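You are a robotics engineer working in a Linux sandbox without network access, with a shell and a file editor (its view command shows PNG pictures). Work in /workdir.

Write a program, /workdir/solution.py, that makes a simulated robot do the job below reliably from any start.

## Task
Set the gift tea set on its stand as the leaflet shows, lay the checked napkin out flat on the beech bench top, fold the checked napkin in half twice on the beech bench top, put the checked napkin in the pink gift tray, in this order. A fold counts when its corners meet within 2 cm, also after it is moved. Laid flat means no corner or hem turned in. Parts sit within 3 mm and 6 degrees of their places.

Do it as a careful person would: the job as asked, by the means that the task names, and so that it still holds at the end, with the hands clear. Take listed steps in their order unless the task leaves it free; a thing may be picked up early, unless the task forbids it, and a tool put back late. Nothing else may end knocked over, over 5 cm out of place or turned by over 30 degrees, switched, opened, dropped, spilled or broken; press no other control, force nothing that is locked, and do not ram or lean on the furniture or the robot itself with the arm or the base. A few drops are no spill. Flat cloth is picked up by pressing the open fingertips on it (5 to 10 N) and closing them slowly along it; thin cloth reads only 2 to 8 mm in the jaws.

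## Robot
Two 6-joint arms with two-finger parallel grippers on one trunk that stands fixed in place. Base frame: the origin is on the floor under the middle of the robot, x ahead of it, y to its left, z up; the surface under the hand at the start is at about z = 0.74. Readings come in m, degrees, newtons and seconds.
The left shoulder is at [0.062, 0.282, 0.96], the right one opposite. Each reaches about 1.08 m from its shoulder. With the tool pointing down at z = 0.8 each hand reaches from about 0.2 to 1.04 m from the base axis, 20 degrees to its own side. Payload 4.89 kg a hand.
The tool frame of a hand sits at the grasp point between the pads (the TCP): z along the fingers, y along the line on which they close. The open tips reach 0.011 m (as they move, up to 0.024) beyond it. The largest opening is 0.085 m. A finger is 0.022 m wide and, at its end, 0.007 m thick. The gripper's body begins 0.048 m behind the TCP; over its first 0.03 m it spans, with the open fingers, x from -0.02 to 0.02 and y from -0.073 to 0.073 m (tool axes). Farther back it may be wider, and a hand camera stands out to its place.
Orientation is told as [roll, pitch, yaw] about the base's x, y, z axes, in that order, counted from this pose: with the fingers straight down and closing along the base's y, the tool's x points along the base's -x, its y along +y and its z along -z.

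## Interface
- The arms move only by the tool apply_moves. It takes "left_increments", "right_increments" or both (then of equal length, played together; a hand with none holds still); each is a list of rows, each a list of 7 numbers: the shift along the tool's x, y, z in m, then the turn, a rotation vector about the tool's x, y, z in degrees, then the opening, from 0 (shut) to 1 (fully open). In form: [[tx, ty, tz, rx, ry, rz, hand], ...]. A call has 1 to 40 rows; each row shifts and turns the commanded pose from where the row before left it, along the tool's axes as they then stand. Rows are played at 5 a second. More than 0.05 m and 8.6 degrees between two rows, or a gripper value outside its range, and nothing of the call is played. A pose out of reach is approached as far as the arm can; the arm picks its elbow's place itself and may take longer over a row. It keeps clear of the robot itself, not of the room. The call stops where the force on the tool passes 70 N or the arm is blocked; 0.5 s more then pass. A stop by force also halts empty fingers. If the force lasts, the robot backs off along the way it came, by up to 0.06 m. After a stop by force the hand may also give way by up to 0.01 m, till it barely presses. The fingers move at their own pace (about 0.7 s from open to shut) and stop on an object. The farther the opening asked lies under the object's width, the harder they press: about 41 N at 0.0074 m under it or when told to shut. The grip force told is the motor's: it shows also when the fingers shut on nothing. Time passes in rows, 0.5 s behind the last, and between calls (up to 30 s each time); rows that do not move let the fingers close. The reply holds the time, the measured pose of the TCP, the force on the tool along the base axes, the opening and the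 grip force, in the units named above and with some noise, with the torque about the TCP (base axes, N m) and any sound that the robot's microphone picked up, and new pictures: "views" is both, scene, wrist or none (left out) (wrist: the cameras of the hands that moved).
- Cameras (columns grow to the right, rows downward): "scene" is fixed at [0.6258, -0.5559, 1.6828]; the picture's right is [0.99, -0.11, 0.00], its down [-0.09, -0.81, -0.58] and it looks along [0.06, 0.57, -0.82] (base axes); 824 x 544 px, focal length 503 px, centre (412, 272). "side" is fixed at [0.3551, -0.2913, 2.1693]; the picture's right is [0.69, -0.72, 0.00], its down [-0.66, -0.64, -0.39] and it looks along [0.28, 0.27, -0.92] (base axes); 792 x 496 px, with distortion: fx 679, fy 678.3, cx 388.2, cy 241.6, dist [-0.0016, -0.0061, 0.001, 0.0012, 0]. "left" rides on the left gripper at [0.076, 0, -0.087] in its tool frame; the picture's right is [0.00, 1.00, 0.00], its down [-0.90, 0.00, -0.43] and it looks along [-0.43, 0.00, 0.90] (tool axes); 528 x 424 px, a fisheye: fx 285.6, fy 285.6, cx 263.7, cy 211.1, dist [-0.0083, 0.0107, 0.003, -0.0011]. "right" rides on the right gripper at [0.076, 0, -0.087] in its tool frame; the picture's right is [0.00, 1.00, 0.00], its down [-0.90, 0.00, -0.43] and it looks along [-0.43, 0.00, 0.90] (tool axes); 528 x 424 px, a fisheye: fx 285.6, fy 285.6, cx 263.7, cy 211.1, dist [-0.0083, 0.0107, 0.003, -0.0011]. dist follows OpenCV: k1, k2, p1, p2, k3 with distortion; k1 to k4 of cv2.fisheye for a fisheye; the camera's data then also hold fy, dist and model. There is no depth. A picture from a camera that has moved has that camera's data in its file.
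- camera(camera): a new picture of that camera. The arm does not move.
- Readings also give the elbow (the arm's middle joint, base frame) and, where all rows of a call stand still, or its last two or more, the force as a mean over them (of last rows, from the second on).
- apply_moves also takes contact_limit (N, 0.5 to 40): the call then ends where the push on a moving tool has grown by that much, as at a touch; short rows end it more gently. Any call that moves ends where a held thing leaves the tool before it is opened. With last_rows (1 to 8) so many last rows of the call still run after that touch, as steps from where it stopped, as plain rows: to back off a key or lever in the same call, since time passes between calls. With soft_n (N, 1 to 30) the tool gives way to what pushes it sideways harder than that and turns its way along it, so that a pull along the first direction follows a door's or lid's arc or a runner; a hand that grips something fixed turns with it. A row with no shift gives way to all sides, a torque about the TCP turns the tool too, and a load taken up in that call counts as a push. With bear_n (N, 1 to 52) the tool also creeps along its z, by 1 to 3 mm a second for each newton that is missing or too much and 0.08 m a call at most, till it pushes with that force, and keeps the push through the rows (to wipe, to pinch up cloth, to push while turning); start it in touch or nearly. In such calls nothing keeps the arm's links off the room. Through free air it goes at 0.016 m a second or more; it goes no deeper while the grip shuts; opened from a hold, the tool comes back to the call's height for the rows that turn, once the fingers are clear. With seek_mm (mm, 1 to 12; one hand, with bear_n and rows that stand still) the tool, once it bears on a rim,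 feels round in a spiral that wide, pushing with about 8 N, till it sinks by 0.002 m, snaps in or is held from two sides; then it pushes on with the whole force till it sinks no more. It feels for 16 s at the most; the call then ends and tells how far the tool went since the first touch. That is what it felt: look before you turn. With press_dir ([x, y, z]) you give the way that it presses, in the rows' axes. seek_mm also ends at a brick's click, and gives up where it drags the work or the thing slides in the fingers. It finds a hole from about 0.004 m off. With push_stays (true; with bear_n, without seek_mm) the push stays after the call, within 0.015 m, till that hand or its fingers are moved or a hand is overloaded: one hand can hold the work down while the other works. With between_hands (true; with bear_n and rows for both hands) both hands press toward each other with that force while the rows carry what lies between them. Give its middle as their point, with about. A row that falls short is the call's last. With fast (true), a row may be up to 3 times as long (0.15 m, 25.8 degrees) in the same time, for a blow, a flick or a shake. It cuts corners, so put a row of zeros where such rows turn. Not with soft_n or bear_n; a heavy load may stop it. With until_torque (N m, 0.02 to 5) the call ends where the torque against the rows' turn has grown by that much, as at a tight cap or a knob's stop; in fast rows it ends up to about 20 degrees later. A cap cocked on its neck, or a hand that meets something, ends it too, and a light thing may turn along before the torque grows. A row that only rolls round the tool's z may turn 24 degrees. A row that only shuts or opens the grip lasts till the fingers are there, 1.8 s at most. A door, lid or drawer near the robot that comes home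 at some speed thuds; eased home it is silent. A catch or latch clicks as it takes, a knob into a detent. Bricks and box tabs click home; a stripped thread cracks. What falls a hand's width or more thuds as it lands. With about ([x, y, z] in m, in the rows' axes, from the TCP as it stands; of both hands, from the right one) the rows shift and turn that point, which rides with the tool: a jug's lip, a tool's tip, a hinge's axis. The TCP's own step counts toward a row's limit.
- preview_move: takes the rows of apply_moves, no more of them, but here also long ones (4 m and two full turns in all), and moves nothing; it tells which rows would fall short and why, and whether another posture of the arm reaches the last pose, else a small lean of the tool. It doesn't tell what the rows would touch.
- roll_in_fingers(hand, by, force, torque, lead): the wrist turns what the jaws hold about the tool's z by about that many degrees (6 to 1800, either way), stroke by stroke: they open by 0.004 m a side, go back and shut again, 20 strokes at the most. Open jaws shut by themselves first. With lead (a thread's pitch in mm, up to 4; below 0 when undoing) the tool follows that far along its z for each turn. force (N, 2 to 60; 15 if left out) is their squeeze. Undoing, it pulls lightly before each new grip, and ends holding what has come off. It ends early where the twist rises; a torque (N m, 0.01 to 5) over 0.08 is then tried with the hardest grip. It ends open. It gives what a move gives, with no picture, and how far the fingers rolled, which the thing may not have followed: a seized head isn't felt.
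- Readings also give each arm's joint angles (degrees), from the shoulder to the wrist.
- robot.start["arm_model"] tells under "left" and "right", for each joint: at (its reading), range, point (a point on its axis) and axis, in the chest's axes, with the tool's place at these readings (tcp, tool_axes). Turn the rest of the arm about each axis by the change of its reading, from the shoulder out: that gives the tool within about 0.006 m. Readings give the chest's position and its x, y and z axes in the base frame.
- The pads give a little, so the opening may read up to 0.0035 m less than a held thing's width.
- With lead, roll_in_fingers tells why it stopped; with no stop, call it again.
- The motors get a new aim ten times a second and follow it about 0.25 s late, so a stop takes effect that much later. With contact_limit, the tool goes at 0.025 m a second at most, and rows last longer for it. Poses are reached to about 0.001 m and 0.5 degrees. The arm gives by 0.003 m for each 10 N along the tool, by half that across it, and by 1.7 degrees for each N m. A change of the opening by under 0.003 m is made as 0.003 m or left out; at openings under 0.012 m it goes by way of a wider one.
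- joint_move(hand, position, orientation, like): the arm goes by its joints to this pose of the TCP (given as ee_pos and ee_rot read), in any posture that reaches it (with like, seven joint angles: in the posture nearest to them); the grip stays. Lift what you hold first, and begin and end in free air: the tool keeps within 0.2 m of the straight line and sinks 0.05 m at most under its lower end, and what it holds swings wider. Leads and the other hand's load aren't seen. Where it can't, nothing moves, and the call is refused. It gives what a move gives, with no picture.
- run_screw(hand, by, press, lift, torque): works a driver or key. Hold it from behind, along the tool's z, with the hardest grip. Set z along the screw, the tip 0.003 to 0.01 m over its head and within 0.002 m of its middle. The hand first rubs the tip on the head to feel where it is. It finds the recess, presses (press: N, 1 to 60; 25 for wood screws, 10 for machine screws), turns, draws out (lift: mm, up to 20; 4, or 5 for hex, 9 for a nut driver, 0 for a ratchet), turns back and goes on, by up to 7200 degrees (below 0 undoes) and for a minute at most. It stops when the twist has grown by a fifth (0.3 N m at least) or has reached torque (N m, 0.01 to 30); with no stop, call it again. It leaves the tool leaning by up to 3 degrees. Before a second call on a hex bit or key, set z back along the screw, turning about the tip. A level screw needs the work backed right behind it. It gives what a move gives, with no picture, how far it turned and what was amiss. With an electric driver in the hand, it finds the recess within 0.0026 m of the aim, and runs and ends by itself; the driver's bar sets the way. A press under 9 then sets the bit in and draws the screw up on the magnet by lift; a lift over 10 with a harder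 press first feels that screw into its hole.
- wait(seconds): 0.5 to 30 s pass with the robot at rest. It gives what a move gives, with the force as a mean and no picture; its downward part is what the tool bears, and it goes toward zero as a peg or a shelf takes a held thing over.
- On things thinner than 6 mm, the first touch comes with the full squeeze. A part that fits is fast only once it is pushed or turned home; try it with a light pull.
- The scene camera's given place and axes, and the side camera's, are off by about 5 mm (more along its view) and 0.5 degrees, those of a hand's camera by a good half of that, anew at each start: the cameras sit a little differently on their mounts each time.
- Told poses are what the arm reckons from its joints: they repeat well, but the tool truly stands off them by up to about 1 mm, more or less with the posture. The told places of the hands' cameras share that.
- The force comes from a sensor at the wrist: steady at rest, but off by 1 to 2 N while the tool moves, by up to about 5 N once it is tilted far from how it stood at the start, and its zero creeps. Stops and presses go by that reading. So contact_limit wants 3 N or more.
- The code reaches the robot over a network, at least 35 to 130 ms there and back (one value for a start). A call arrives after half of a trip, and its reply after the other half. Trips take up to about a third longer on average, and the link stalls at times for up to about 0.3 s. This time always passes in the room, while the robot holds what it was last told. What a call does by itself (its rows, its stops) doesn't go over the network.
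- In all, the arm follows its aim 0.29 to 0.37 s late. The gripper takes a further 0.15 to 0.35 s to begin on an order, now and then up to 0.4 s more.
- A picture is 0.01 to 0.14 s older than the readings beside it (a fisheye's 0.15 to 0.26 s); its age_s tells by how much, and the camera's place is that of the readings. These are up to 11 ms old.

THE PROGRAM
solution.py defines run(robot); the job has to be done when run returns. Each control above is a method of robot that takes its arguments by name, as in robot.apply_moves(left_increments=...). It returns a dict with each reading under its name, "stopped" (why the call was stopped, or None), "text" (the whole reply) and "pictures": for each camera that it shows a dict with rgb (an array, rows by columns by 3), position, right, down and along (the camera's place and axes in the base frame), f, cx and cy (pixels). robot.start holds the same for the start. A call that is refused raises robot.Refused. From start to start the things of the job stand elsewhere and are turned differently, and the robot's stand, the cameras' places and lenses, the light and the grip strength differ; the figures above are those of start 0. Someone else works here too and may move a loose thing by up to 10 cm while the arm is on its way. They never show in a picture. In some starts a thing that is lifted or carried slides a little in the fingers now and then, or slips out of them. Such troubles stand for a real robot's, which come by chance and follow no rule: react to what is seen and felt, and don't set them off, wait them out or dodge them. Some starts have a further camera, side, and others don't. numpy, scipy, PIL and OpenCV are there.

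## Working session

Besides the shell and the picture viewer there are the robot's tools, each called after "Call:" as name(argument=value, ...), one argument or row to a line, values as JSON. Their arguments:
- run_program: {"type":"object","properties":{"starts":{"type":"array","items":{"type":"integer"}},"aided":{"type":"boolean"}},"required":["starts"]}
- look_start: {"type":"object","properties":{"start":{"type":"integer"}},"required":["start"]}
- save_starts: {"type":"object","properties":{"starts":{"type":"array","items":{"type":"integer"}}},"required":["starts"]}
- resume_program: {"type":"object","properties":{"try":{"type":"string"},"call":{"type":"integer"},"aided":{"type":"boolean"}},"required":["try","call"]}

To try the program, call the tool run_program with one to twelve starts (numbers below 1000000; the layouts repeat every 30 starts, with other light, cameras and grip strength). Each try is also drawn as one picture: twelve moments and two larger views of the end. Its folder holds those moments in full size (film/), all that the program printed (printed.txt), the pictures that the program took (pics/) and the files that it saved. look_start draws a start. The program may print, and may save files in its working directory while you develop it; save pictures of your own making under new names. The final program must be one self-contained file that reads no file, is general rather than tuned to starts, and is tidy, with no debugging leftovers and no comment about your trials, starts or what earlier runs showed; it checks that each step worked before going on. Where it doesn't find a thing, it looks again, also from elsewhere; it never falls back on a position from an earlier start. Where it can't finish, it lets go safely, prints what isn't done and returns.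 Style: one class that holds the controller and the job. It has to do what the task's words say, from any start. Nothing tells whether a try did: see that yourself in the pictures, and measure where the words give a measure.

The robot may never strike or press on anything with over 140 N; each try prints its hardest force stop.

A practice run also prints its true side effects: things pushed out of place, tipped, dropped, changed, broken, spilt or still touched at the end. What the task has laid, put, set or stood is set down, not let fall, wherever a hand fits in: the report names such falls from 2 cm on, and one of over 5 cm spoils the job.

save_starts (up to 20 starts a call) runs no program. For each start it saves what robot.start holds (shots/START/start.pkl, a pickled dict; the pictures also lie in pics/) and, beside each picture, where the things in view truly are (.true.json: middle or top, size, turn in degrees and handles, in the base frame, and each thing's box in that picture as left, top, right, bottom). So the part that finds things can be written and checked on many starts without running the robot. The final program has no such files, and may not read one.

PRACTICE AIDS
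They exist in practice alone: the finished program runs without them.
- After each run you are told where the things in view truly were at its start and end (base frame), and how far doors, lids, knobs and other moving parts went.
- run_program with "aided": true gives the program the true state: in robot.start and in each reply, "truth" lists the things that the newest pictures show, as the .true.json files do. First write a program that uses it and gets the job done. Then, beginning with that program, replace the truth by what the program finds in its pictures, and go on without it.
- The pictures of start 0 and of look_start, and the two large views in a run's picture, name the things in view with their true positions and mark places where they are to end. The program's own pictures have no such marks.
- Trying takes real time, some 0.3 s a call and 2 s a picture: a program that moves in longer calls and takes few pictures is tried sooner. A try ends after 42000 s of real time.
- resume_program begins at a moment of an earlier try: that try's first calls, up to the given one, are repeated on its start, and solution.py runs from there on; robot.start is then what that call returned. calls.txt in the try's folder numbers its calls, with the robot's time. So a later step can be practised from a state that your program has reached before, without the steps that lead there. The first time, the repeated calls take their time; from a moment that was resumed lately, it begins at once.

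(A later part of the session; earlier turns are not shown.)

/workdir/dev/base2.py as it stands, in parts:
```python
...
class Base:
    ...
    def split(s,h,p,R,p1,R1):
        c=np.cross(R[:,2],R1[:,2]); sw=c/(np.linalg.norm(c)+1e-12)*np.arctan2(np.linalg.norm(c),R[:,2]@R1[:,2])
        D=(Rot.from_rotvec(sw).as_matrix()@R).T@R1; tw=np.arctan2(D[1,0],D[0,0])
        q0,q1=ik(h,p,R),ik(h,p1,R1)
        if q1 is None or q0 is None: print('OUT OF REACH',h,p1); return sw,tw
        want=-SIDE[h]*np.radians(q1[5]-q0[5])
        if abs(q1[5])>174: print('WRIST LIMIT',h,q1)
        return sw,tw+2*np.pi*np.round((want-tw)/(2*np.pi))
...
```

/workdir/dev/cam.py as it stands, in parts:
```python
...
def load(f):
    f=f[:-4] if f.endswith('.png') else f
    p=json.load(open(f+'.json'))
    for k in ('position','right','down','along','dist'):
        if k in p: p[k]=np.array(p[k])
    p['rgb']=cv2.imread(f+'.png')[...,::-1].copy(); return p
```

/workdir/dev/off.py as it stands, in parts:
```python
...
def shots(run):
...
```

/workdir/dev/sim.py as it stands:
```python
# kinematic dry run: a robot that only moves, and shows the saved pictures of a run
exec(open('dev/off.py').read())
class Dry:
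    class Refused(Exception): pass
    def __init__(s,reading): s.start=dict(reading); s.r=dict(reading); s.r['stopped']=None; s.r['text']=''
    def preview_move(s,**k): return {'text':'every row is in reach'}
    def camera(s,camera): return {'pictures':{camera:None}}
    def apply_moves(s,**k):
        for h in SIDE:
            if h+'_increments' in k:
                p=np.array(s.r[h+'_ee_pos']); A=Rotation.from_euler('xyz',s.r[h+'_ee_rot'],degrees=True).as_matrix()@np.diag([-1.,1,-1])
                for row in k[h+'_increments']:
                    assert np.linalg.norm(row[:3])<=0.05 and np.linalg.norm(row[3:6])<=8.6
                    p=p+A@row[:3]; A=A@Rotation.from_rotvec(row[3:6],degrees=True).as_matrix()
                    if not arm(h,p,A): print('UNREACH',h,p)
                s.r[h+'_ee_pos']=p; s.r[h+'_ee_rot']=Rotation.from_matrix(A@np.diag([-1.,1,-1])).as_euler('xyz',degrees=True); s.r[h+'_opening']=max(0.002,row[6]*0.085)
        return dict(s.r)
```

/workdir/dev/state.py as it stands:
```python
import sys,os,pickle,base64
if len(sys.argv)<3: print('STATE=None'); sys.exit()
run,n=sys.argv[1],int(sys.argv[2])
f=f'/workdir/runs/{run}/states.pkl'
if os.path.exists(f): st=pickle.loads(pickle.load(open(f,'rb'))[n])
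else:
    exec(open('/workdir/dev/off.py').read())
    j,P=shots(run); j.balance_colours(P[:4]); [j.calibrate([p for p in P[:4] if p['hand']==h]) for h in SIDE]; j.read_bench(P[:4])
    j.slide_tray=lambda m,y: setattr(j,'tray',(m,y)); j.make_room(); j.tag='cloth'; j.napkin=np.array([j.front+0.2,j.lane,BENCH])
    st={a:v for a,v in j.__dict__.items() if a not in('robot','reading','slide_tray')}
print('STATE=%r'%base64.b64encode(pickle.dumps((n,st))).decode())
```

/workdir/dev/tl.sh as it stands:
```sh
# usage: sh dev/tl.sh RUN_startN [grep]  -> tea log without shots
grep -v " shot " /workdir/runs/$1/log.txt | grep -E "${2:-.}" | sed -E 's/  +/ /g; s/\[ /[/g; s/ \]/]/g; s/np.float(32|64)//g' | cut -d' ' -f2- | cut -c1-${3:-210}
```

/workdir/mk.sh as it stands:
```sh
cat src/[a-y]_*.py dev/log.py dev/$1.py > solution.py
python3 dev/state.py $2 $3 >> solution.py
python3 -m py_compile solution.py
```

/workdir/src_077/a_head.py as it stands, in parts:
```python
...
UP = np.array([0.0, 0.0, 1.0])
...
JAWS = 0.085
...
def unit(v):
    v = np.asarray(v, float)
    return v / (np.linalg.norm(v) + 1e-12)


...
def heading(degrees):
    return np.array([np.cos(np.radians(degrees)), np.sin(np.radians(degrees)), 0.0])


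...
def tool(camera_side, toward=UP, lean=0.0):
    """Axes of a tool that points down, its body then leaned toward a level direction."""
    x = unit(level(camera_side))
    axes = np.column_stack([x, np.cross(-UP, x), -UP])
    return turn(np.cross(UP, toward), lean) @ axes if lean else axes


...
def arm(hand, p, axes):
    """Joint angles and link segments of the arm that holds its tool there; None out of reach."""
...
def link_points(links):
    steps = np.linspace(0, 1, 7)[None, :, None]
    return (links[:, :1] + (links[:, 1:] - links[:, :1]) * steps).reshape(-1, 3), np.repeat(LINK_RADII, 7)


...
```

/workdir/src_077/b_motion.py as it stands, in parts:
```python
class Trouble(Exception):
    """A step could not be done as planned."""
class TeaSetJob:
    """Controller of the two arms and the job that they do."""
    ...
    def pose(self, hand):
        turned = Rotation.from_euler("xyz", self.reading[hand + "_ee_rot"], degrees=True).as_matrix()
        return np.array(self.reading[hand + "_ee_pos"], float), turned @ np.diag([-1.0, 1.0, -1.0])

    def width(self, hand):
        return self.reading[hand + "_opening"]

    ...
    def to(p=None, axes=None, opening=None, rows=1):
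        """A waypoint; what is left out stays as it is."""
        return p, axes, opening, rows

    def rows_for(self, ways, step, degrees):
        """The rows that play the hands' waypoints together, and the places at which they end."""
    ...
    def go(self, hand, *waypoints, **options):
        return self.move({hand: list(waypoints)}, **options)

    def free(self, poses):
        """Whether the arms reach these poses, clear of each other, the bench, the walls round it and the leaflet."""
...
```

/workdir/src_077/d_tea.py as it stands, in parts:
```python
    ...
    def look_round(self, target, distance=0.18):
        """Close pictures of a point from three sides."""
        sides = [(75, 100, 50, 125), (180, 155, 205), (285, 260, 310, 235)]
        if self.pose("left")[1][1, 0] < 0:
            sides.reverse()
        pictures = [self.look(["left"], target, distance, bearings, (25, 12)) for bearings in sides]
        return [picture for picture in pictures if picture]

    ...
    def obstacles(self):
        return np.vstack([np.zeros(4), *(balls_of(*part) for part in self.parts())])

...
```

```bash
cd /workdir && ls runs/077_start100 | head; sed -n 178,208p runs/077_start100/calls.txt | cut -c1-330; grep -n "#1[789][0-9] \|#20[0-9] " runs/077_start100/log.txt | cut -c1-160; sed -n 120,227p src/a_head.py
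```

```text
calls.txt
film
film.png
log.txt
pics
printed.txt
shots.pkl
solution.py
states.pkl
178 382.4 s apply_moves
179 383.5 s apply_moves
180 385.9 s apply_moves
181 386.8 s apply_moves
182 389.5 s apply_moves
183 391.2 s apply_moves
184 392.1 s apply_moves
185 394.1 s apply_moves
186 394.7 s apply_moves
187 397.3 s apply_moves
188 398.4 s apply_moves
189 399.4 s apply_moves
190 400.2 s joint_move
191 401.7 s apply_moves
192 402.6 s apply_moves
193 405.3 s joint_move
194 408.2 s apply_moves
195 408.3 s camera
196 408.3 s camera
197 411.1 s apply_moves
198 411.1 s camera
199 411.2 s camera
200 433.0 s apply_moves
201 436.1 s apply_moves
202 436.2 s camera
203 438.6 s apply_moves
204 438.6 s camera
205 442.4 s apply_moves
206 442.4 s camera
207 444.4 s apply_moves
208 445.9 s apply_moves
123:366.6 #171 shot 55 left take_part/carry/set_part 
124:366.6 #171 glimpse False 0.12 [-0.2303  0.3283 -0.15  ] [0. 0. 0.] at [721.2 237.9 751.9] tilt 103.7 yaw 105.4 ERR [-0.8 -0.1 -0.1] true tilt 104 yaw 105
125:371.1 #173 feel False 0.1 [ 0.3 -0.1 -1. ]
126:374.2 #174 gripped 0.0204 20.1 [ 0.   0.  -0.8]
127:381.2 #177 shot 56 left carry/set_part/set_tea 
128:381.2 #177 glimpse True 0.05 [ 0.0692 -1.044   0.0989] [-1.8482 -1.447   1.2644] at [519.6 468.1 772.8] tilt 26.6 yaw 120.3 ERR [-0.4  0.1 -0.2] true tilt 2
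129:381.2 #177 stand (0.9959839357429718, 249) (([0.4503, 0.2582, 0.74  ]), 273.23299676628454) [{'name': 'tea set stand', 'centre': [0.451, 0.258, 0.747], 'siz
130:385.9 #180 feel True -0.3 [1.8 0.4 2. ]
131:392.1 #184 TROUBLE Trouble('the left hand fell short of its place')
132:394.7 #186 TROUBLE Trouble('a move was stopped: stopped in row 1 (left hand): the arm was blocked (forearm on something outside); the commanded pose is now 
133:408.2 #195 shot 57 left overview/look_anew/set_part 
134:408.2 #196 shot 58 right overview/look_anew/set_part 
135:411.1 #198 shot 59 left overview/look_anew/set_part 
136:411.1 #199 shot 60 right overview/look_anew/set_part 
137:436.1 #202 shot 61 left look/look_round/set_part 
138:438.6 #204 shot 62 left look/look_round/set_part 
139:442.4 #206 shot 63 left look/look_round/set_part 
140:442.4 #206 TROUBLE Trouble('the stand is not where it was')
    local = (points - place[0]) @ turn(UP, place[1])
    out = np.abs(local - [0, 0, size[2] - 1]) - [size[0], size[1], 1]
    return np.linalg.norm(np.maximum(out, 0), axis=-1) + np.minimum(out.max(-1), 0)


def arm(hand, p, axes):
    """Joint angles and link segments of the arm that holds its tool there; None out of reach."""
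    side, z = SIDE[hand], axes[:, 2]
    base, wrist = np.array([0.06, 0.42 * side, 0.96]), p - 0.242 * z
    w = wrist - base
    radius = np.hypot(w[0], w[1])
    if radius < 0.15:
        return None
    pan = np.arctan2(w[1], w[0]) + side * np.arcsin(0.134 / radius)
    out = np.array([np.cos(pan), np.sin(pan), 0.0])
    inward = side * np.array([out[1], -out[0], 0.0])
    bend = unit(np.cross(inward, z)) * side
    u, v = w @ out - 0.1 * bend @ out, w[2] - 0.1 * bend[2]
    cosine = (u * u + v * v - 0.425 ** 2 - 0.392 ** 2) / (2 * 0.425 * 0.392)
    if abs(cosine) > 0.99:
        return None
    elbow = np.arccos(cosine)
    shoulder = np.arctan2(u, v) - np.arctan2(0.392 * np.sin(elbow), 0.425 + 0.392 * cosine)
    joints = np.degrees([-side * pan, shoulder, elbow, shoulder + elbow + np.arctan2(bend[2], bend @ out),
                         np.arccos(z @ inward), side * np.arctan2(-axes[:, 1] @ bend, -axes[:, 0] @ bend)])
    joints[3] = (joints[3] + 76) % 360 - 76
    knee, cuff = base + 0.425 * (np.sin(shoulder) * out + np.cos(shoulder) * UP), base + u * out + v * UP
    links = [(base + 0.138 * inward, knee + 0.138 * inward), (knee + 0.16 * inward, knee), (knee, cuff),
             (cuff, cuff + 0.134 * inward), (wrist - 0.1 * bend, wrist), (wrist, p - 0.1 * z),
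             (p + axes @ CAMERA, p + axes @ [-0.04, 0, -0.1]),
             (p + axes @ [0, -0.04, -0.05], p + axes @ [0, 0.04, -0.05]), (p - 0.05 * z, p)]
    return joints, np.array(links)


def link_points(links):
    steps = np.linspace(0, 1, 7)[None, :, None]
    return (links[:, :1] + (links[:, 1:] - links[:, :1]) * steps).reshape(-1, 3), np.repeat(LINK_RADII, 7)


def arm_gap(links, others):
    (a, ra), (b, rb) = link_points(links), link_points(others)
    return (np.linalg.norm(a[:, None] - b, axis=-1) - ra[:, None] - rb).min()


def reach(hand, p, axes):
    """Like arm, but None also where a joint is near its end."""
    found = arm(hand, p, axes)
    return found if found and (found[0] > JOINT_LOW).all() and (found[0] < JOINT_HIGH).all() else None


def tip_reach(opening):
    return np.interp(opening, [0, 0.15, 0.3, 0.45, 0.6, 0.8, 1], [23.9, 24.4, 23.7, 22.8, 20.7, 16.7, 10.9]) / 1000


def gripper_sections(opening):
    """Cross-sections of one finger and its links: inner y, outer y, half width in x, z (tool axes)."""
    a, z = opening * JAWS / 2, tip_reach(opening)
    return np.array([[a, a + 0.008, 0.011, z], [a, a + 0.009, 0.011, z - 0.02], [a, a + 0.014, 0.011, z - 0.037],
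                     [a, a + 0.031, 0.0135, z - 0.045], [a * 0.7, a + 0.033, 0.0195, z - 0.056],
                     [0, 0.06 + 0.013 * opening, 0.02, -0.062], [0, 0.05, 0.038, -0.08], [0, 0.045, 0.045, -0.2]])


def gripper_points(opening, spacing=0.006):
    """Points on the gripper and on its camera, in tool axes."""
    sections, points = gripper_sections(opening), []
    for a, b in zip(sections, sections[1:]):
        for t in np.linspace(0, 1, min(5, 2 + int((a[3] - b[3]) / spacing)))[:-1]:
            inner, outer, half, z = a + t * (b - a)
            points += [(x * half, s * y, z) for x in (-1, 0, 1) for y in np.linspace(inner, outer, 3) for s in (-1, 1)]
    box = CAMERA + np.array(list(itertools.product((-0.015, 0.02), (-0.022, 0, 0.022), (-0.03, 0.01))))
    return np.vstack([points, box])


def gripper_gap(balls, p, axes, opening):
    """Least distance of the balls (x, y, z, radius) from the gripper, for each of its poses."""
    q = (balls[:, :3] - p[:, None]) @ axes
    *sizes, heights = gripper_sections(opening)[::-1].T
    inner, outer, half = (np.interp(q[..., 2], heights, size) for size in sizes)
    x, y = np.abs(q[..., 0]), np.abs(q[..., 1])
    out = np.stack([x - half, np.maximum(inner - y, y - outer), q[..., 2] - heights[-1]], -1)
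    gap = np.linalg.norm(np.maximum(out, 0), axis=-1) + np.minimum(out.max(-1), 0)
    return (np.minimum(gap, np.linalg.norm(q - CAMERA, axis=-1) - 0.035) - balls[:, 3]).min(-1, initial=1.0)


def joined(frame, pose):
    """A pose (or many) that is given within a frame, in the frame's surroundings."""
    return frame[0] + pose[0] @ frame[1].T, frame[1] @ pose[1]


def within(frame, pose):
    return (pose[0] - frame[0]) @ frame[1], frame[1].T @ pose[1]


def between(hand, start, goal, fractions):
    """Poses on the way from start to goal; the tool rolls the way its last joint can go."""
    (p, axes), p1 = start, goal[0]
    tilt, roll = turns(hand, start, goal)
    return [(p + f * (p1 - p), Rotation.from_rotvec(tilt * f).as_matrix() @ axes @ turn(UP, roll * f))
            for f in fractions]


def turns(hand, start, goal):
    tilt = swing(start[1][:, 2], goal[1][:, 2])
    rest = (Rotation.from_rotvec(tilt).as_matrix() @ start[1]).T @ goal[1]
    roll = np.degrees(np.arctan2(rest[1, 0], rest[0, 0]))
    a, b = arm(hand, *start), arm(hand, *goal)
    if a and b:
        roll += 360 * np.round((SIDE[hand] * (a[0][5] - b[0][5]) - roll) / 360)
```

```bash
cd /workdir && cat > dev/t_100.py <<'E'
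exec(open('dev/sim.py').read())
np.set_printoptions(precision=3,suppress=True,linewidth=200)
run='077_start100'
j,P=shots(run); ST=pickle.load(open(f'runs/{run}/states.pkl','rb'))
for i in (55,56,57):
    r=P[i]['reading']; j.reading=r; p,A=j.pose('left'); print(i,r['left_joint angles'],r['left_elbow'],p,A[:,2],A[:,0],arm('left',p,A)[0])
j.reading=P[56]['reading']; p,A=j.pose('left'); j.__dict__.update(pickle.loads(ST[177])); j.log=lambda *a:None
p=p-0.018*UP
for back in (0,0.035,0.065,0.095):
    a=arm('left',p-back*A[:,2],A); print(back,a and a[0],j.free({'left':(p-back*A[:,2],A)}), a and a[1][:,:,2].min(1))
print(j.mount,P[56]['reading'].keys())
E
OMP_NUM_THREADS=1 python3 dev/t_100.py; grep -h "TROUBLE" runs/077_start*/log.txt | cut -d' ' -f3- | cut -c1-170 | sort | uniq -c | sort -rn
```

```text
55 [6.7, 48.9, 0.0, 68.1, 101.7, 96.0, -168.0] [0.3769, 0.3763, 1.239] [0.745 0.231 0.803] [-0.248  0.134 -0.959] [ 0.967  0.096 -0.237] [   6.649   48.884   68.161  101.755   95.998 -167.941]
56 [6.4, 46.0, 0.0, 131.2, 193.6, 154.0, -112.6] [0.3632, 0.3791, 1.2553] [0.517 0.453 0.79 ] [ 0.225  0.879 -0.42 ] [0.177 0.387 0.905] [   6.415   46.027  131.208  193.819  153.997 -112.682]
57 [-5.4, -1.3, 0.1, 101.4, 85.2, 91.3, -5.3] [0.0511, 0.412, 1.3848] [0.481 0.331 1.056] [-0.259 -0.001 -0.966] [-0.966  0.002  0.259] [ -5.389  -1.292 101.408  85.172  91.319  -5.303]
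0 [   6.415   49.231  130.346  196.161  153.997 -112.682] True [0.96  1.238 0.846 0.846 0.846 0.814 0.778 0.791 0.772]
0.035 [  10.686   43.995  131.157  182.992  154.903 -102.994] True [0.96  1.266 0.875 0.875 0.875 0.829 0.793 0.805 0.787]
0.065 [ 14.302  39.511 131.006 170.602 155.154 -94.443] True [0.96  1.288 0.901 0.901 0.901 0.842 0.806 0.818 0.8  ]
0.095 [ 17.85   35.396 130.007 157.874 154.923 -86.048] True [0.96  1.306 0.927 0.927 0.914 0.854 0.818 0.831 0.812]
{'left': array([ 0.076, -0.003, -0.088]), 'right': array([ 0.076,  0.001, -0.088])} dict_keys(['stopped', 'time_s', 'left_ee_pos', 'left_ee_rot', 'left_contact_force', 'left_mean force', 'left_ft_torque', 'left_opening', 'left_gripper_force', 'left_joint angles', 'left_elbow', 'right_ee_pos', 'right_ee_rot', 'right_contact_force', 'right_mean force', 'right_ft_torque', 'right_opening', 'right_gripper_force', 'right_joint angles', 'right_elbow', "left joints allow a turn about the tool's z of", 'chest position', 'chest axes'])
     14 TROUBLE Trouble('the pot is not where it was')
     14 TROUBLE Trouble('the cup is not where it was')
      2 TROUBLE Trouble('the napkin is not where it was seen')
      2 TROUBLE Trouble('the left hand fell short of its place')
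      2 TROUBLE Trouble('no second corner is in reach')
      1 TROUBLE step 2 Trouble('a move was stopped: stopped in row 9 (right hand): the force on the tool passed its limit at 70 N (the readings are from after the stop); the comm
      1 TROUBLE step 2 Trouble('a move was stopped: stopped in row 8 (right hand): the force on the tool passed its limit at 70 N (the readings are from after the stop); the comm
      1 TROUBLE step 2 Trouble('a move was stopped: stopped in row 10 (right hand): the force on the tool passed its limit at 89 N (the readings are from after the stop); the com
      1 TROUBLE step 2 Trouble('a move was stopped: stopped in row 10 (right hand): the force on the tool passed its limit at 113 N (the readings are from after the stop); the co
      1 TROUBLE step 2 Trouble('a move was stopped: stopped in row 10 (right hand): the force on the tool passed its limit at 102 N (the readings are from after the stop); the co
      1 TROUBLE step 1 Trouble('a pinch came up empty')
      1 TROUBLE step 1 Trouble('a move was stopped: stopped in row 9 (right hand): the arm was blocked (forearm on the other arm); the commanded pose is now the measured one')
      1 TROUBLE Trouble('the stand is not where it was')
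      1 TROUBLE Trouble('a move was stopped: stopped in row 6 (left hand): the held thing left the tool; the commanded pose is now the measured one')
      1 TROUBLE Trouble('a move was stopped: stopped in row 21 (left hand): the held thing left the tool; the commanded pose is now the measured one')
      1 TROUBLE Trouble('a move was stopped: stopped in row 19 (left hand): the held thing left the tool; the commanded pose is now the measured one')
      1 TROUBLE Trouble('a move was stopped: stopped in row 13 (left hand): the held thing left the tool; the commanded pose is now the measured one')
      1 TROUBLE Trouble('a move was stopped: stopped in row 12 (left hand): the arm was blocked (arm near the other arm); the commanded pose is now the measured one')
      1 TROUBLE Trouble('a move was stopped: stopped in row 1 (left hand): the held thing left the tool; the commanded pose is now the measured one')
      1 TROUBLE Trouble('a move was stopped: stopped in row 1 (left hand): the arm was blocked (forearm on something outside); the commanded pose is now the measured one')
```

View /workdir/runs/077_start100/film.png

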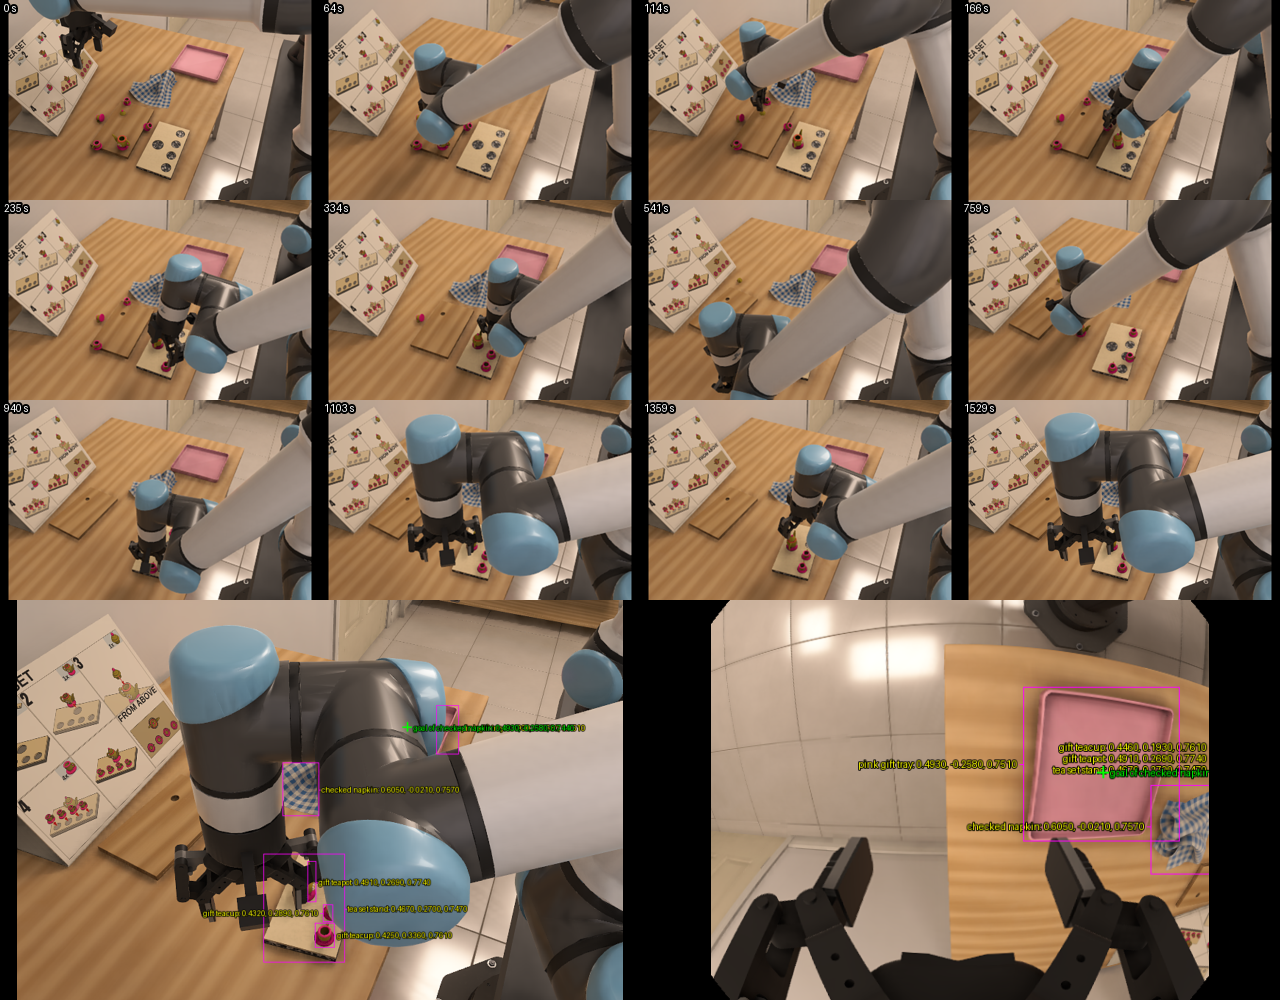

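```bash
cd /workdir && cat >> dev/t_100.py <<'E'
j.__dict__.update(pickle.loads(ST[183])); j.robot=Dry(P[56]['reading']); j.reading=j.robot.r
j.go('left',j.to(p-0.035*A[:,2],A))
print(j.pose('right')[0])
mv=j.move
def move(ways,*a,**k):
    rows,_=j.rows_for(ways,0.04,8)
    for h in rows:
        q,B=j.pose(h); print('MOVE',h,len(rows[h]))
        for row in [[0]*7]+rows[h][:14]:
            q=q+B@row[:3]; B=B@Rotation.from_rotvec(row[3:6],degrees=True).as_matrix(); a=arm(h,q,B); pts,r=link_points(a[1]); O=j.obstacles()
            g=np.linalg.norm(pts[:,None]-O[:,:3],axis=-1)-r[:,None]-O[:,3]
            print('  ',q,a[0].round(),'cuff',a[1][2,1],'gap',g.reshape(9,7,-1).min((1,2))[2:7])
    raise Trouble
j.move=move
try: j.look_round(np.array([0.5196,0.468,0.752]))
except Trouble: pass
E
OMP_NUM_THREADS=1 python3 dev/t_100.py | tail -n +9; ls runs/077_start100/pics | sed -n 1,6p; cat runs/077_start100/printed.txt
```

```text
[ 0.45  -0.469  0.998]
MOVE left 17
   [0.51  0.422 0.787] [  11.   44.  131.  183.  155. -103.] cuff [0.383 0.359 0.875] gap [ 0.058  0.056  0.043  0.003 -0.003]
   [0.51  0.422 0.824] [  11.   37.  132.  178.  155. -103.] cuff [0.383 0.359 0.912] gap [0.093 0.092 0.075 0.035 0.016]
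   [0.51  0.422 0.861] [  11.   31.  133.  172.  155. -103.] cuff [0.383 0.359 0.949] gap [0.129 0.123 0.108 0.068 0.043]
   [0.511 0.425 0.861] [   9.   28.  134.  172.  149. -102.] cuff [0.379 0.371 0.966] gap [0.148 0.138 0.125 0.083 0.054]
   [0.513 0.428 0.861] [   6.   24.  134.  172.  142. -100.] cuff [0.376 0.385 0.983] gap [0.168 0.153 0.142 0.096 0.066]
   [0.514 0.431 0.862] [  4.  21. 135. 171. 136. -98.] cuff [0.372 0.401 1.   ] gap [0.189 0.167 0.159 0.109 0.08 ]
   [0.516 0.433 0.862] [  1.  18. 135. 169. 129. -96.] cuff [0.368 0.417 1.016] gap [0.21  0.181 0.176 0.122 0.093]
   [0.517 0.436 0.863] [ -3.  15. 135. 166. 122. -94.] cuff [0.364 0.434 1.031] gap [0.23  0.195 0.192 0.134 0.108]
   [0.519 0.439 0.863] [ -6.  12. 135. 163. 116. -92.] cuff [0.36  0.452 1.046] gap [0.25  0.21  0.209 0.147 0.123]
   [0.52  0.442 0.863] [-10.  10. 135. 160. 109. -90.] cuff [0.357 0.471 1.058] gap [0.27  0.224 0.224 0.159 0.138]
   [0.522 0.445 0.864] [-13.   9. 134. 156. 103. -88.] cuff [0.354 0.489 1.07 ] gap [0.288 0.239 0.239 0.171 0.153]
   [0.523 0.448 0.864] [-17.   7. 133. 152.  96. -86.] cuff [0.352 0.508 1.08 ] gap [0.306 0.254 0.254 0.182 0.168]
   [0.525 0.451 0.865] [-20.   7. 132. 147.  91. -84.] cuff [0.352 0.527 1.089] gap [0.323 0.269 0.269 0.192 0.183]
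   [0.526 0.454 0.865] [-23.   7. 130. 142.  85. -83.] cuff [0.352 0.547 1.096] gap [0.339 0.283 0.283 0.201 0.197]
   [0.528 0.457 0.865] [-26.   7. 128. 137.  80. -81.] cuff [0.354 0.566 1.101] gap [0.355 0.296 0.296 0.208 0.211]
000_left.json
000_left.png
000_right.json
000_right.png
000_scene.json
000_scene.png
Not done: the tea set is not on its stand, and the napkin is not folded (the cup could not be set in its place).
```

```bash
cd /workdir && sh dev/tl.sh 077_start97 . 200 | grep -v " stand " | head -30; echo; grep -n -B12 "passed its limit" runs/077_start109/log.txt | grep -v " shot " | cut -c1-250 | head -60
```

```text
#19 examine pot [0.03, 0.05, 0.05] at [865.1 464.4 762.3] tilt 175.8 yaw -101.1 ERR [1.1 0.4 1.3] true tilt 177 yaw -101
#19 off 0 [-85.635 303.6888 34.7549] 176.87147307396972 175.75396197414906
#19 plan pot 19.1 play 0.012 width 0.037 direct False tilts 42 47 rest 93 grip [0.0031 0.0117 -0.0085] [-0.9659 0.2588 0.] end [0.537 0.629 0.759]
#21 glimpse False 0.12 [-0.1719 -0.0496 -0.0697] [0. 0. 0.] at [865.2 464.3 761.7] tilt 175.8 yaw -101.1 ERR [1.2 0.3 0.7] true tilt 177 yaw -101
#23 feel False 0.7 [-1.1 0.5 -0.2]
#24 gripped 0.0367 21.4 [-1.3 0.6 -0.1]
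#25 TROUBLE Trouble('a move was stopped: stopped in row 6 (left hand): the held thing left the tool; the commanded pose is now the measured one')
#47 examine pot [1.0, 1.0, 1.0] at [567.8 432.9 733.6] tilt 19.9 yaw -100.5 ERR [-340.2 2.9 -22.4] true tilt 93 yaw -102
#47 TROUBLE Trouble('the pot is not where it was')
#69 examine pot [1.0, 1.0, 1.0] at [562.5 425.4 750.5] tilt 22.1 yaw -99.3 ERR [-345.5 -4.6 -5.5] true tilt 93 yaw -102
#69 TROUBLE Trouble('the pot is not where it was')
#91 examine pot [1.0, 1.0, 1.0] at [561.2 435.3 734.1] tilt 20.0 yaw 91.9 ERR [-346.8 5.3 -21.9] true tilt 93 yaw -102
#91 TROUBLE Trouble('the pot is not where it was')
#113 examine pot [1.0, 1.0, 1.0] at [567.9 424. 737.4] tilt 22.5 yaw -94.1 ERR [-340.1 -6. -18.6] true tilt 93 yaw -102
#113 TROUBLE Trouble('the pot is not where it was')
#135 examine pot [1.0, 1.0, 1.0] at [561.7 436.6 732.5] tilt 20.2 yaw 91.5 ERR [-346.3 6.6 -23.5] true tilt 93 yaw -102
#135 TROUBLE Trouble('the pot is not where it was')
#157 examine pot [1.0, 1.0, 1.0] at [561. 429.5 735.] tilt 20.3 yaw -90.8 ERR [-347. -0.5 -21.] true tilt 93 yaw -102
#157 TROUBLE Trouble('the pot is not where it was')
#179 examine pot [1.0, 1.0, 1.0] at [562.2 425.3 751.8] tilt 22.5 yaw -99.6 ERR [-345.8 -4.7 -4.2] true tilt 93 yaw -102
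#179 TROUBLE Trouble('the pot is not where it was')
#201 examine pot [1.0, 1.0, 1.0] at [562.3 425.3 750.7] tilt 22.3 yaw -99.0 ERR [-345.7 -4.7 -5.3] true tilt 93 yaw -102
#201 TROUBLE Trouble('the pot is not where it was')
#223 examine pot [1.0, 1.0, 1.0] at [562.5 428.4 730.9] tilt 18.9 yaw 88.2 ERR [-345.5 -1.6 -25.1] true tilt 93 yaw -102
#223 TROUBLE Trouble('the pot is not where it was')
#245 examine pot [1.0, 1.0, 1.0] at [562.3 425.5 751.4] tilt 22.3 yaw -99.7 ERR [-345.7 -4.5 -4.6] true tilt 93 yaw -102
#245 TROUBLE Trouble('the pot is not where it was')
#267 examine pot [1.0, 1.0, 1.0] at [562. 425.7 751.3] tilt 22.2 yaw -99.3 ERR [-346. -4.3 -4.7] true tilt 93 yaw -102
#267 TROUBLE Trouble('the pot is not where it was')
#289 examine pot [1.0, 1.0, 1.0] at [561.3 430.2 734.2] tilt 20.2 yaw -92.5 ERR [-3.467e+02 2.000e-01 -2.180e+01] true tilt 93 yaw -102

231-768.9 #344 depth -0.0465945892301351 0.2949692397690574 [-0.033   0.9995  0.    ]
232-768.9 #345 NAP before [[350, -46, 4], [362, -321, 13], [357, -328, 1], [354, -48, 1]] [5, 15, 273, 275, 280, 282] 0.5
233-768.9 #345 REL before -11,6,4 -286,16,13 -293,11,1 -13,10,1 max 15 top 14
237-790.3 #355 folded (([0.2612, 0.1475, 0.2609, 0.1474]), ([0.0005, 0.0023, 0.0088, 0.0005]), ([0.0015, 0.0015, 0.0015, 0.0015]))
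238-790.3 #355 depth 0.018275944012563328 0.2949692397690574 [0.0112 0.9999 0.    ]
239-790.3 #356 NAP before [[357, -105, 4], [358, -384, 13], [353, -390, 1], [361, -107, 1]] [5, 14, 277, 279, 283, 285] 0.51
240-790.3 #356 REL before -5,5,4 -284,6,13 -290,1,1 -7,9,1 max 14 top 14
241-790.3 #357 preview 3 21 [24] every row is in reach
242-790.3 #357 turning -72 40 1
243:797.7 #359 TROUBLE step 2 Trouble('a move was stopped: stopped in row 8 (right hand): the force on the tool passed its limit at 70 N (the readings are from after the stop); the commanded pose is now the measured one')
245-804.3 #362 folded (([0.2612, 0.1479, 0.2666, 0.1491]), ([0.001 , 0.0012, 0.0117, 0.0001]), ([0.0017, 0.0017, 0.0017, 0.0017]))
246-804.3 #362 depth 0.015381684720060296 0.2949692397690574 [ 0.001  1.    -0.   ]
247-804.3 #363 NAP before [[357, -105, 4], [358, -384, 13], [353, -390, 1], [361, -107, 1]] [5, 14, 277, 279, 283, 285] 0.51
248-804.3 #363 REL before -10,7,4 -289,19,13 -295,14,1 -12,11,1 max 14 top 14
249-804.3 #364 preview 3 21 [24] every row is in reach
250-804.3 #364 turning -72 40 1
251:811.8 #366 TROUBLE step 2 Trouble('a move was stopped: stopped in row 10 (right hand): the force on the tool passed its limit at 89 N (the readings are from after the stop); the commanded pose is now the measured one')
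--
536-1683.3 #870 depth -0.03750930624699439 0.29826786899359914 [0.0478 0.9989 0.    ]
537-1683.3 #871 NAP before [[460, -48, 11], [434, -327, 1], [441, -331, 1], [450, -52, 1]] [8, 15, 275, 279, 280, 284] 0.51
538-1683.3 #871 REL before -9,12,11 -289,0,1 -293,7,1 -14,3,1 max 15 top 13
542-1704.3 #881 folded (([0.2606, 0.1454, 0.2652, 0.1483]), ([0.0011, 0.0056, 0.0134, 0.0012]), ([0.0036, 0.0036, 0.0036, 0.0036]))
543-1704.3 #881 depth 0.01947979051950327 0.29826786899359914 [0.0142 0.9999 0.    ]
544-1704.3 #882 NAP before [[456, -104, 11], [440, -385, 1], [447, -389, 1], [447, -108, 1]] [8, 14, 277, 281, 282, 285] 0.51
545-1704.3 #882 REL before -8,12,11 -289,5,1 -293,12,1 -12,3,1 max 14 top 13
546-1704.3 #883 preview 3 21 [24] every row is in reach
547-1704.3 #883 turning -72 50 1
548:1711.9 #885 TROUBLE step 2 Trouble('a move was stopped: stopped in row 10 (right hand): the force on the tool passed its limit at 113 N (the readings are from after the stop); the commanded pose is now the measured one')
--
1068-3374.6 #1808 depth -0.02330989818426793 0.2963862944319787 [-0.0396  0.9992  0.    ]
1069-3374.6 #1809 NAP before [[423, -73, 1], [427, -71, 1], [433, -346, 4], [442, -349, 2]] [4, 10, 273, 275, 277, 278] 0.49
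1070-3374.6 #1809 REL before -12,4,1 -10,8,1 -285,-3,4 -288,5,2 max 10 top 27
1074-3395.3 #1819 folded (([0.2652, 0.1452, 0.2613, 0.1489]), ([0.0021, 0.011 , 0.0096, 0.0041]), ([0.008, 0.008, 0.008, 0.008]))
1075-3395.3 #1819 depth 0.018276032370670103 0.2963862944319787 [0.0099 1.     0.    ]
1076-3395.3 #1820 NAP before [[428, -108, 1], [433, -106, 1], [426, -383, 4], [435, -386, 2]] [5, 10, 275, 277, 278, 280] 0.49
1077-3395.3 #1820 REL before -8,3,1 -6,8,1 -283,-5,4 -286,3,2 max 10 top 28
1078-3395.3 #1821 preview 3 21 [24] every row is in reach
1079-3395.3 #1821 turning -72 50 1
1080:3402.2 #1823 TROUBLE step 2 Trouble('a move was stopped: stopped in row 10 (right hand): the force on the tool passed its limit at 102 N (the readings are from after the stop); the commanded pose is now the measured one')
--
1225-4149.2 #2147 depth -0.05155749866144843 0.2957416906125473 [-0.0268  0.9996 -0.    ]
1226-4149.2 #2148 NAP before [[419, -313, 17], [418, -317, 9], [407, -41, 1], [421, -41, 11]] [9, 17, 272, 273, 276, 276] 0.5
1227-4149.2 #2148 REL before -280,3,17 -284,2,9 -8,6,1 -9,20,11 max 17 top 17
1231-4170.3 #2158 folded (([0.2623, 0.1507, 0.2598, 0.1478]), ([0.0009, 0.0034, 0.0102, 0.0019]), ([0.0019, 0.0019, 0.0019, 0.0019]))
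1232-4170.3 #2158 depth 0.019636251040469677 0.2957416906125473 [0.0013 1.     0.    ]
1233-4170.3 #2159 NAP before [[417, -382, 17], [416, -386, 9], [410, -108, 1], [425, -110, 11]] [9, 18, 272, 275, 276, 278] 0.51
1234-4170.3 #2159 REL before -281,7,17 -285,6,9 -7,4,1 -9,19,11 max 18 top 18
1235-4170.3 #2160 preview 3 21 [24] every row is in reach
1236-4170.3 #2160 turning -72 40 1
1237:4177.6 #2162 TROUBLE step 2 Trouble('a move was stopped: stopped in row 9 (right hand): the force on the tool passed its limit at 70 N (the readings are from after the stop); the commanded pose is now the measured one')
```

```bash
cd /workdir && cat > dev/m14.py <<'E'
def main(j):
    z=unit([0.225,0.879,-0.42]); x=unit([0.177,0.387,0.905]); y=unit(np.cross(z,x)); A=np.column_stack([np.cross(y,z),y,z]); p=np.array([0.517,0.453,0.772])
    ap=j.robot.r.apply_moves
    def show(l): r=j.reading; print(l,r['time_s'],r['left_ee_pos'],r['left_joint angles'],r['stopped'],r['text'][:260].replace('\n',' '))
    j.go('left',j.to(opening=0.4),j.to(np.array([0.52,0.45,0.93]),tool(heading(80))))
    j.go('left',j.to(p+0.1*UP,A)); show('a')
    j.go('left',j.to(p,A),step=0.01); show('b')
    j.go('left',j.to(p-0.035*z),step=0.008); show('c')
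    try: j.look_round(np.array([0.5196,0.468,0.752]))
    except Trouble as e: print(e)
    show('d')
E
sh mk.sh m14 077_start100 12; sed -n 1,14p runs/077_start100/calls.txt
```

```text
1 2.8 s apply_moves
2 2.9 s camera
3 2.9 s camera
4 5.6 s apply_moves
5 5.7 s camera
6 5.8 s camera
7 38.5 s apply_moves
8 41.6 s apply_moves
9 41.7 s camera
10 44.1 s apply_moves
11 44.1 s camera
12 47.9 s apply_moves
13 47.9 s camera
14 50.3 s apply_moves
```

Call:
resume_program(
  try="077_start100",
  call=12,
  aided=true,
)

```text
start 100: the program ran to its end; ended at 71 s after 10 calls; force stops 0; side effects: none; picture: runs/078_start100/film.png
truly, at the start (base frame, m): tea set stand middle [0.451, 0.258, 0.747], turned -87.0 degrees; gift teapot middle [0.583, 0.314, 0.777], turned -1.0 degrees; coiled teapot lid middle [0.655, 0.184, 0.759], turned -87.0 degrees; gift teacup middle [0.667, 0.13, 0.764], turned 126.0 degrees; gift teacup middle [0.654, 0.352, 0.764], turned 75.0 degrees; gift teacup middle [0.539, 0.202, 0.757], turned -61.0 degrees; gift teacup middle [0.722, 0.238, 0.752], turned 105.0 degrees; checked napkin middle [0.605, -0.021, 0.757], its own corners [[0.552, -0.023, 0.742], [0.643, -0.092, 0.742], [0.718, -0.012, 0.741], [0.515, 0.076, 0.741]], 33% lying open; beech bench top top [0.73, 0.145, 0.74], turned -90.0 degrees; tray top [0.493, -0.258, 0.744], turned -90.0 degrees; board of tea things middle [0.62, 0.234, 0.746], turned -87.0 degrees; pink gift tray middle [0.493, -0.258, 0.751], turned -90.0 degrees; tea set leaflet middle [0.958, 0.188, 0.873], turned -75.0 degrees
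truly, at the end (base frame, m): tea set stand middle [0.451, 0.258, 0.747], turned -87.0 degrees; gift teapot middle [0.583, 0.314, 0.777], turned -1.0 degrees; coiled teapot lid middle [0.655, 0.184, 0.759], turned -87.0 degrees; gift teacup middle [0.667, 0.13, 0.764], turned 126.0 degrees; gift teacup middle [0.654, 0.352, 0.764], turned 75.0 degrees; gift teacup middle [0.539, 0.202, 0.757], turned -61.0 degrees; gift teacup middle [0.722, 0.238, 0.752], turned 105.0 degrees; checked napkin middle [0.605, -0.021, 0.757], its own corners [[0.552, -0.023, 0.742], [0.643, -0.092, 0.742], [0.718, -0.012, 0.741], [0.515, 0.076, 0.741]], 33% lying open; beech bench top top [0.73, 0.145, 0.74], turned -90.0 degrees; tray top [0.493, -0.258, 0.744], turned -90.0 degrees; board of tea things middle [0.62, 0.234, 0.746], turned -87.0 degrees; pink gift tray middle [0.493, -0.258, 0.751], turned -90.0 degrees
a 55.8 [0.5167, 0.453, 0.8726] [6.4, 31.1, 0.0, 133.5, 181.4, 153.9, -112.6] None time_s: 55.8 left_ee_pos: [0.5167, 0.453, 0.8726] left_ee_rot: [-8.6, 64.8, -113.9] left_contact_force: [0.9, 1.1, 0.7] left_ft_torque: [-0.23, 0.09, 0.14] left_opening: 0.0336 left_gripper_force: 0.1 left_joint angles: [6.4, 31.1, 0.0, 133.5, 181.4, 153.9, -1
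b 58.7 [0.5171, 0.4532, 0.7714] [6.3, 49.4, 0.0, 130.4, 196.6, 153.9, -112.7] None time_s: 58.7 left_ee_pos: [0.5171, 0.4532, 0.7714] left_ee_rot: [-8.7, 64.8, -114.0] left_contact_force: [0.4, 0.8, 1.0] left_ft_torque: [-0.25, 0.04, 0.08] left_opening: 0.0336 left_gripper_force: 0.0 left_joint angles: [6.3, 49.4, 0.0, 130.4, 196.6, 153.9, -
c 60.4 [0.5087, 0.4218, 0.7868] [10.7, 43.9, 0.0, 131.3, 183.0, 154.8, -103.0] None time_s: 60.4 left_ee_pos: [0.5087, 0.4218, 0.7868] left_ee_rot: [-9.4, 64.7, -114.8] left_contact_force: [1.3, 1.6, 0.8] left_ft_torque: [-0.25, 0.14, 0.16] left_opening: 0.0336 left_gripper_force: 0.0 left_joint angles: [10.7, 43.9, 0.0, 131.3, 183.0, 154.8, 
d 70.8 [0.5281, 0.4791, 0.843] [-20.7, 11.5, 0.0, 130.5, 150.0, 95.6, 34.1] None time_s: 70.8 left_ee_pos: [0.5281, 0.4791, 0.843] left_ee_rot: [0.1, -9.8, 55.1] left_contact_force: [0.0, -0.1, 0.5] left_mean force: [0.2, 0.0, 0.34] left_ft_torque: [-0.01, 0.05, -0.01] left_opening: 0.0852 left_gripper_force: 0.0 left_joint angles: [-20.7,
```

```bash
cd /workdir && cat > dev/m14.py <<'E'
def main(j):
    def show(l): r=j.reading; print(l,r['time_s'],r['left_ee_pos'],r['left_joint angles'],r['stopped'],' '.join(x for x in r['text'].split('\n') if not x.startswith(('left_','right_','chest','time_s')))[:400])
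    show('c'); print(arm('left',*j.pose('left'))[0].round(1)); j.robot.camera(camera='scene')
    def move(ways,step=0.04,degrees=8.0,**k):
        rows,_=j.rows_for(ways,step,degrees); print({h:(len(r),np.round(r[:2],3).tolist()) for h,r in rows.items()})
        print(j.robot.preview_move(**{h+'_increments':r[:40] for h,r in rows.items()})['text'][:300])
        try: TeaSetJob.move(j,ways,step,degrees,**k)
        finally: show('d'); j.robot.camera(camera='scene')
        raise Trouble('done')
    j.move=move
    j.look_round(np.array([0.5196,0.468,0.752]))
E
sh mk.sh m14 077_start100 183
```

```text
(no output)
```

Call:
resume_program(
  try="077_start100",
  call=183,
  aided=true,
)

```text
start 100: the program crashed; ended at 391 s after 1 calls; force stops 0; side effects: none; picture: runs/079_start100/film.png
truly, at the start (base frame, m): tea set stand middle [0.451, 0.258, 0.747], turned -87.0 degrees; gift teapot middle [0.583, 0.314, 0.777], turned -1.0 degrees; coiled teapot lid middle [0.655, 0.184, 0.759], turned -87.0 degrees; gift teacup middle [0.667, 0.13, 0.764], turned 126.0 degrees; gift teacup middle [0.654, 0.352, 0.764], turned 75.0 degrees; gift teacup middle [0.539, 0.202, 0.757], turned -61.0 degrees; gift teacup middle [0.722, 0.238, 0.752], turned 105.0 degrees; checked napkin middle [0.605, -0.021, 0.757], its own corners [[0.552, -0.023, 0.742], [0.643, -0.092, 0.742], [0.718, -0.012, 0.741], [0.515, 0.076, 0.741]], 33% lying open; beech bench top top [0.73, 0.145, 0.74], turned -90.0 degrees; tray top [0.493, -0.258, 0.744], turned -90.0 degrees; board of tea things middle [0.62, 0.234, 0.746], turned -87.0 degrees; pink gift tray middle [0.493, -0.258, 0.751], turned -90.0 degrees; tea set leaflet middle [0.958, 0.188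, 0.873], turned -75.0 degrees
truly, at the end (base frame, m): tea set stand middle [0.451, 0.258, 0.747], turned -87.0 degrees; gift teapot middle [0.475, 0.254, 0.774], turned -86.0 degrees; coiled teapot lid middle [0.476, 0.259, 0.8], turned 171.0 degrees; gift teacup middle [0.42, 0.231, 0.761], turned -86.0 degrees; gift teacup middle [0.418, 0.28, 0.761], turned -86.0 degrees; gift teacup middle [0.415, 0.327, 0.761], turned -87.0 degrees; gift teacup middle [0.52, 0.47, 0.751], turned 121.0 degrees; checked napkin middle [0.605, -0.021, 0.757], its own corners [[0.552, -0.023, 0.742], [0.643, -0.092, 0.742], [0.718, -0.012, 0.741], [0.515, 0.076, 0.741]], 33% lying open; beech bench top top [0.73, 0.145, 0.74], turned -90.0 degrees; tray top [0.493, -0.258, 0.744], turned -90.0 degrees; board of tea things middle [0.62, 0.234, 0.746], turned -87.0 degrees; pink gift tray middle [0.493, -0.258, 0.751], turned -90.0 degrees
c 391.2 [0.5101, 0.4202, 0.7869] [11.3, 43.2, 0.0, 129.7, 174.2, 156.7, -95.2] None left joints allow a turn about the tool's z of: [0.0, -140.0]
[ 11.3  43.3 129.7 174.1 156.7 -95.2]
{'left': (17, [[0.034, -0.002, -0.014, 0.0, 0.0, 0.0, 0.401], [0.034, -0.002, -0.014, 0.0, 0.0, 0.0, 0.401]])}
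AttributeError("Can't get local object 'main.<locals>.move'")
Traceback (most recent call last):
  File "solution.py", line 2052, in run
    j.finish()
    ~~~~~~~~^^
  File "solution.py", line 2046, in finish
    self.robot.states[self.robot.n]=pickle.dumps({a:v for a,v in self.__dict__.items() if a not in('robot','reading','shots','truth','seen_truth','lines')})
                                    ~~~~~~~~~~~~^^^^^^^^^^^^^^^^^^^^^^^^^^^^^^^^^^^^^^^^^^^^^^^^^^^^^^^^^^^^^^^^^^^^^^^^^^^^^^^^^^^^^^^^^^^^^^^^^^^^^^^^^^^^
AttributeError: Can't get local object 'main.<locals>.move'
```

```bash
cd /workdir && sed -i 's/    j.move=move/    Dev.move=staticmethod(move)/' dev/m14.py && sh mk.sh m14 077_start100 183
```

```text
(no output)
```

Call:
resume_program(
  try="077_start100",
  call=183,
  aided=true,
)

```text
start 100: the program ran to its end; ended at 392 s after 4 calls; force stops 0; side effects: none; picture: runs/080_start100/film.png
truly, at the start (base frame, m): tea set stand middle [0.451, 0.258, 0.747], turned -87.0 degrees; gift teapot middle [0.583, 0.314, 0.777], turned -1.0 degrees; coiled teapot lid middle [0.655, 0.184, 0.759], turned -87.0 degrees; gift teacup middle [0.667, 0.13, 0.764], turned 126.0 degrees; gift teacup middle [0.654, 0.352, 0.764], turned 75.0 degrees; gift teacup middle [0.539, 0.202, 0.757], turned -61.0 degrees; gift teacup middle [0.722, 0.238, 0.752], turned 105.0 degrees; checked napkin middle [0.605, -0.021, 0.757], its own corners [[0.552, -0.023, 0.742], [0.643, -0.092, 0.742], [0.718, -0.012, 0.741], [0.515, 0.076, 0.741]], 33% lying open; beech bench top top [0.73, 0.145, 0.74], turned -90.0 degrees; tray top [0.493, -0.258, 0.744], turned -90.0 degrees; board of tea things middle [0.62, 0.234, 0.746], turned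 -87.0 degrees; pink gift tray middle [0.493, -0.258, 0.751], turned -90.0 degrees; tea set leaflet middle [0.958, 0.188, 0.873], turned -75.0 degrees
truly, at the end (base frame, m): tea set stand middle [0.451, 0.258, 0.747], turned -87.0 degrees; gift teapot middle [0.475, 0.254, 0.774], turned -86.0 degrees; gift teacup middle [0.42, 0.231, 0.761], turned -86.0 degrees; gift teacup middle [0.415, 0.327, 0.761], turned -87.0 degrees; gift teacup middle [0.52, 0.47, 0.751], turned 121.0 degrees; checked napkin middle [0.605, -0.021, 0.757], its own corners [[0.552, -0.023, 0.742], [0.643, -0.092, 0.742], [0.718, -0.012, 0.741], [0.515, 0.076, 0.741]], 33% lying open; beech bench top top [0.73, 0.145, 0.74], turned -90.0 degrees; tray top [0.493, -0.258, 0.744], turned -90.0 degrees; board of tea things middle [0.62, 0.234, 0.746], turned -87.0 degrees; pink gift tray middle [0.493, -0.258, 0.751], turned -90.0 degrees
c 391.2 [0.5101, 0.4202, 0.7869] [11.3, 43.2, 0.0, 129.7, 174.2, 156.7, -95.2] None left joints allow a turn about the tool's z of: [0.0, -140.0]
[ 11.3  43.3 129.7 174.1 156.7 -95.2]
{'left': (17, [[0.034, -0.002, -0.014, 0.0, 0.0, 0.0, 0.401], [0.034, -0.002, -0.014, 0.0, 0.0, 0.0, 0.401]])}
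left hand would fall short: row 1, 2 (row 1: the arm would meet the robot's body; short by 0.009 m and 0.0 degrees; another posture of the arm reaches the last pose)
d 392.2 [0.5105, 0.4195, 0.8142] [11.4, 38.4, 0.0, 130.4, 169.8, 156.7, -95.0] None left hand out of reach, approached as far as the arm can: row 1 (row 1: the arm would meet the robot's body; short by 0.009 m and 0.0 degrees) left joints allow a turn about the tool's z of: [0.0, -140.0]
Trouble('the left hand fell short of its place')
```

```bash
cd /workdir && cat > dev/m14.py <<'E'
def main(j):
    def show(l): r=j.reading; print(l,r['time_s'],r['left_ee_pos'],r['left_joint angles'],r['stopped'],' '.join(x for x in r['text'].split('\n') if not x.startswith(('left_','right_','chest','time_s')))[:500])
    try: j.look_round(np.array([0.5196,0.468,0.752]))
    except Trouble as e: print(e)
    show('d'); p,A=j.pose('left')
    for d in ([0,0,0],[0,0,0.004],[0,0,-0.004],[0,0,-0.02],0.02*A[:,2],-0.02*A[:,2]):
        print(np.round(d,3),j.robot.preview_move(left_increments=[[*map(float,d@A),0,0,0,0.4]])['text'][:200])
    try: j.go("left", j.to(opening=(j.width("left") + j.play) / JAWS, rows=3), j.to(rows=3))
    except Trouble as e: print(e)
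    show('e')
E
sh mk.sh m14 077_start100 183
```

```text
(no output)
```

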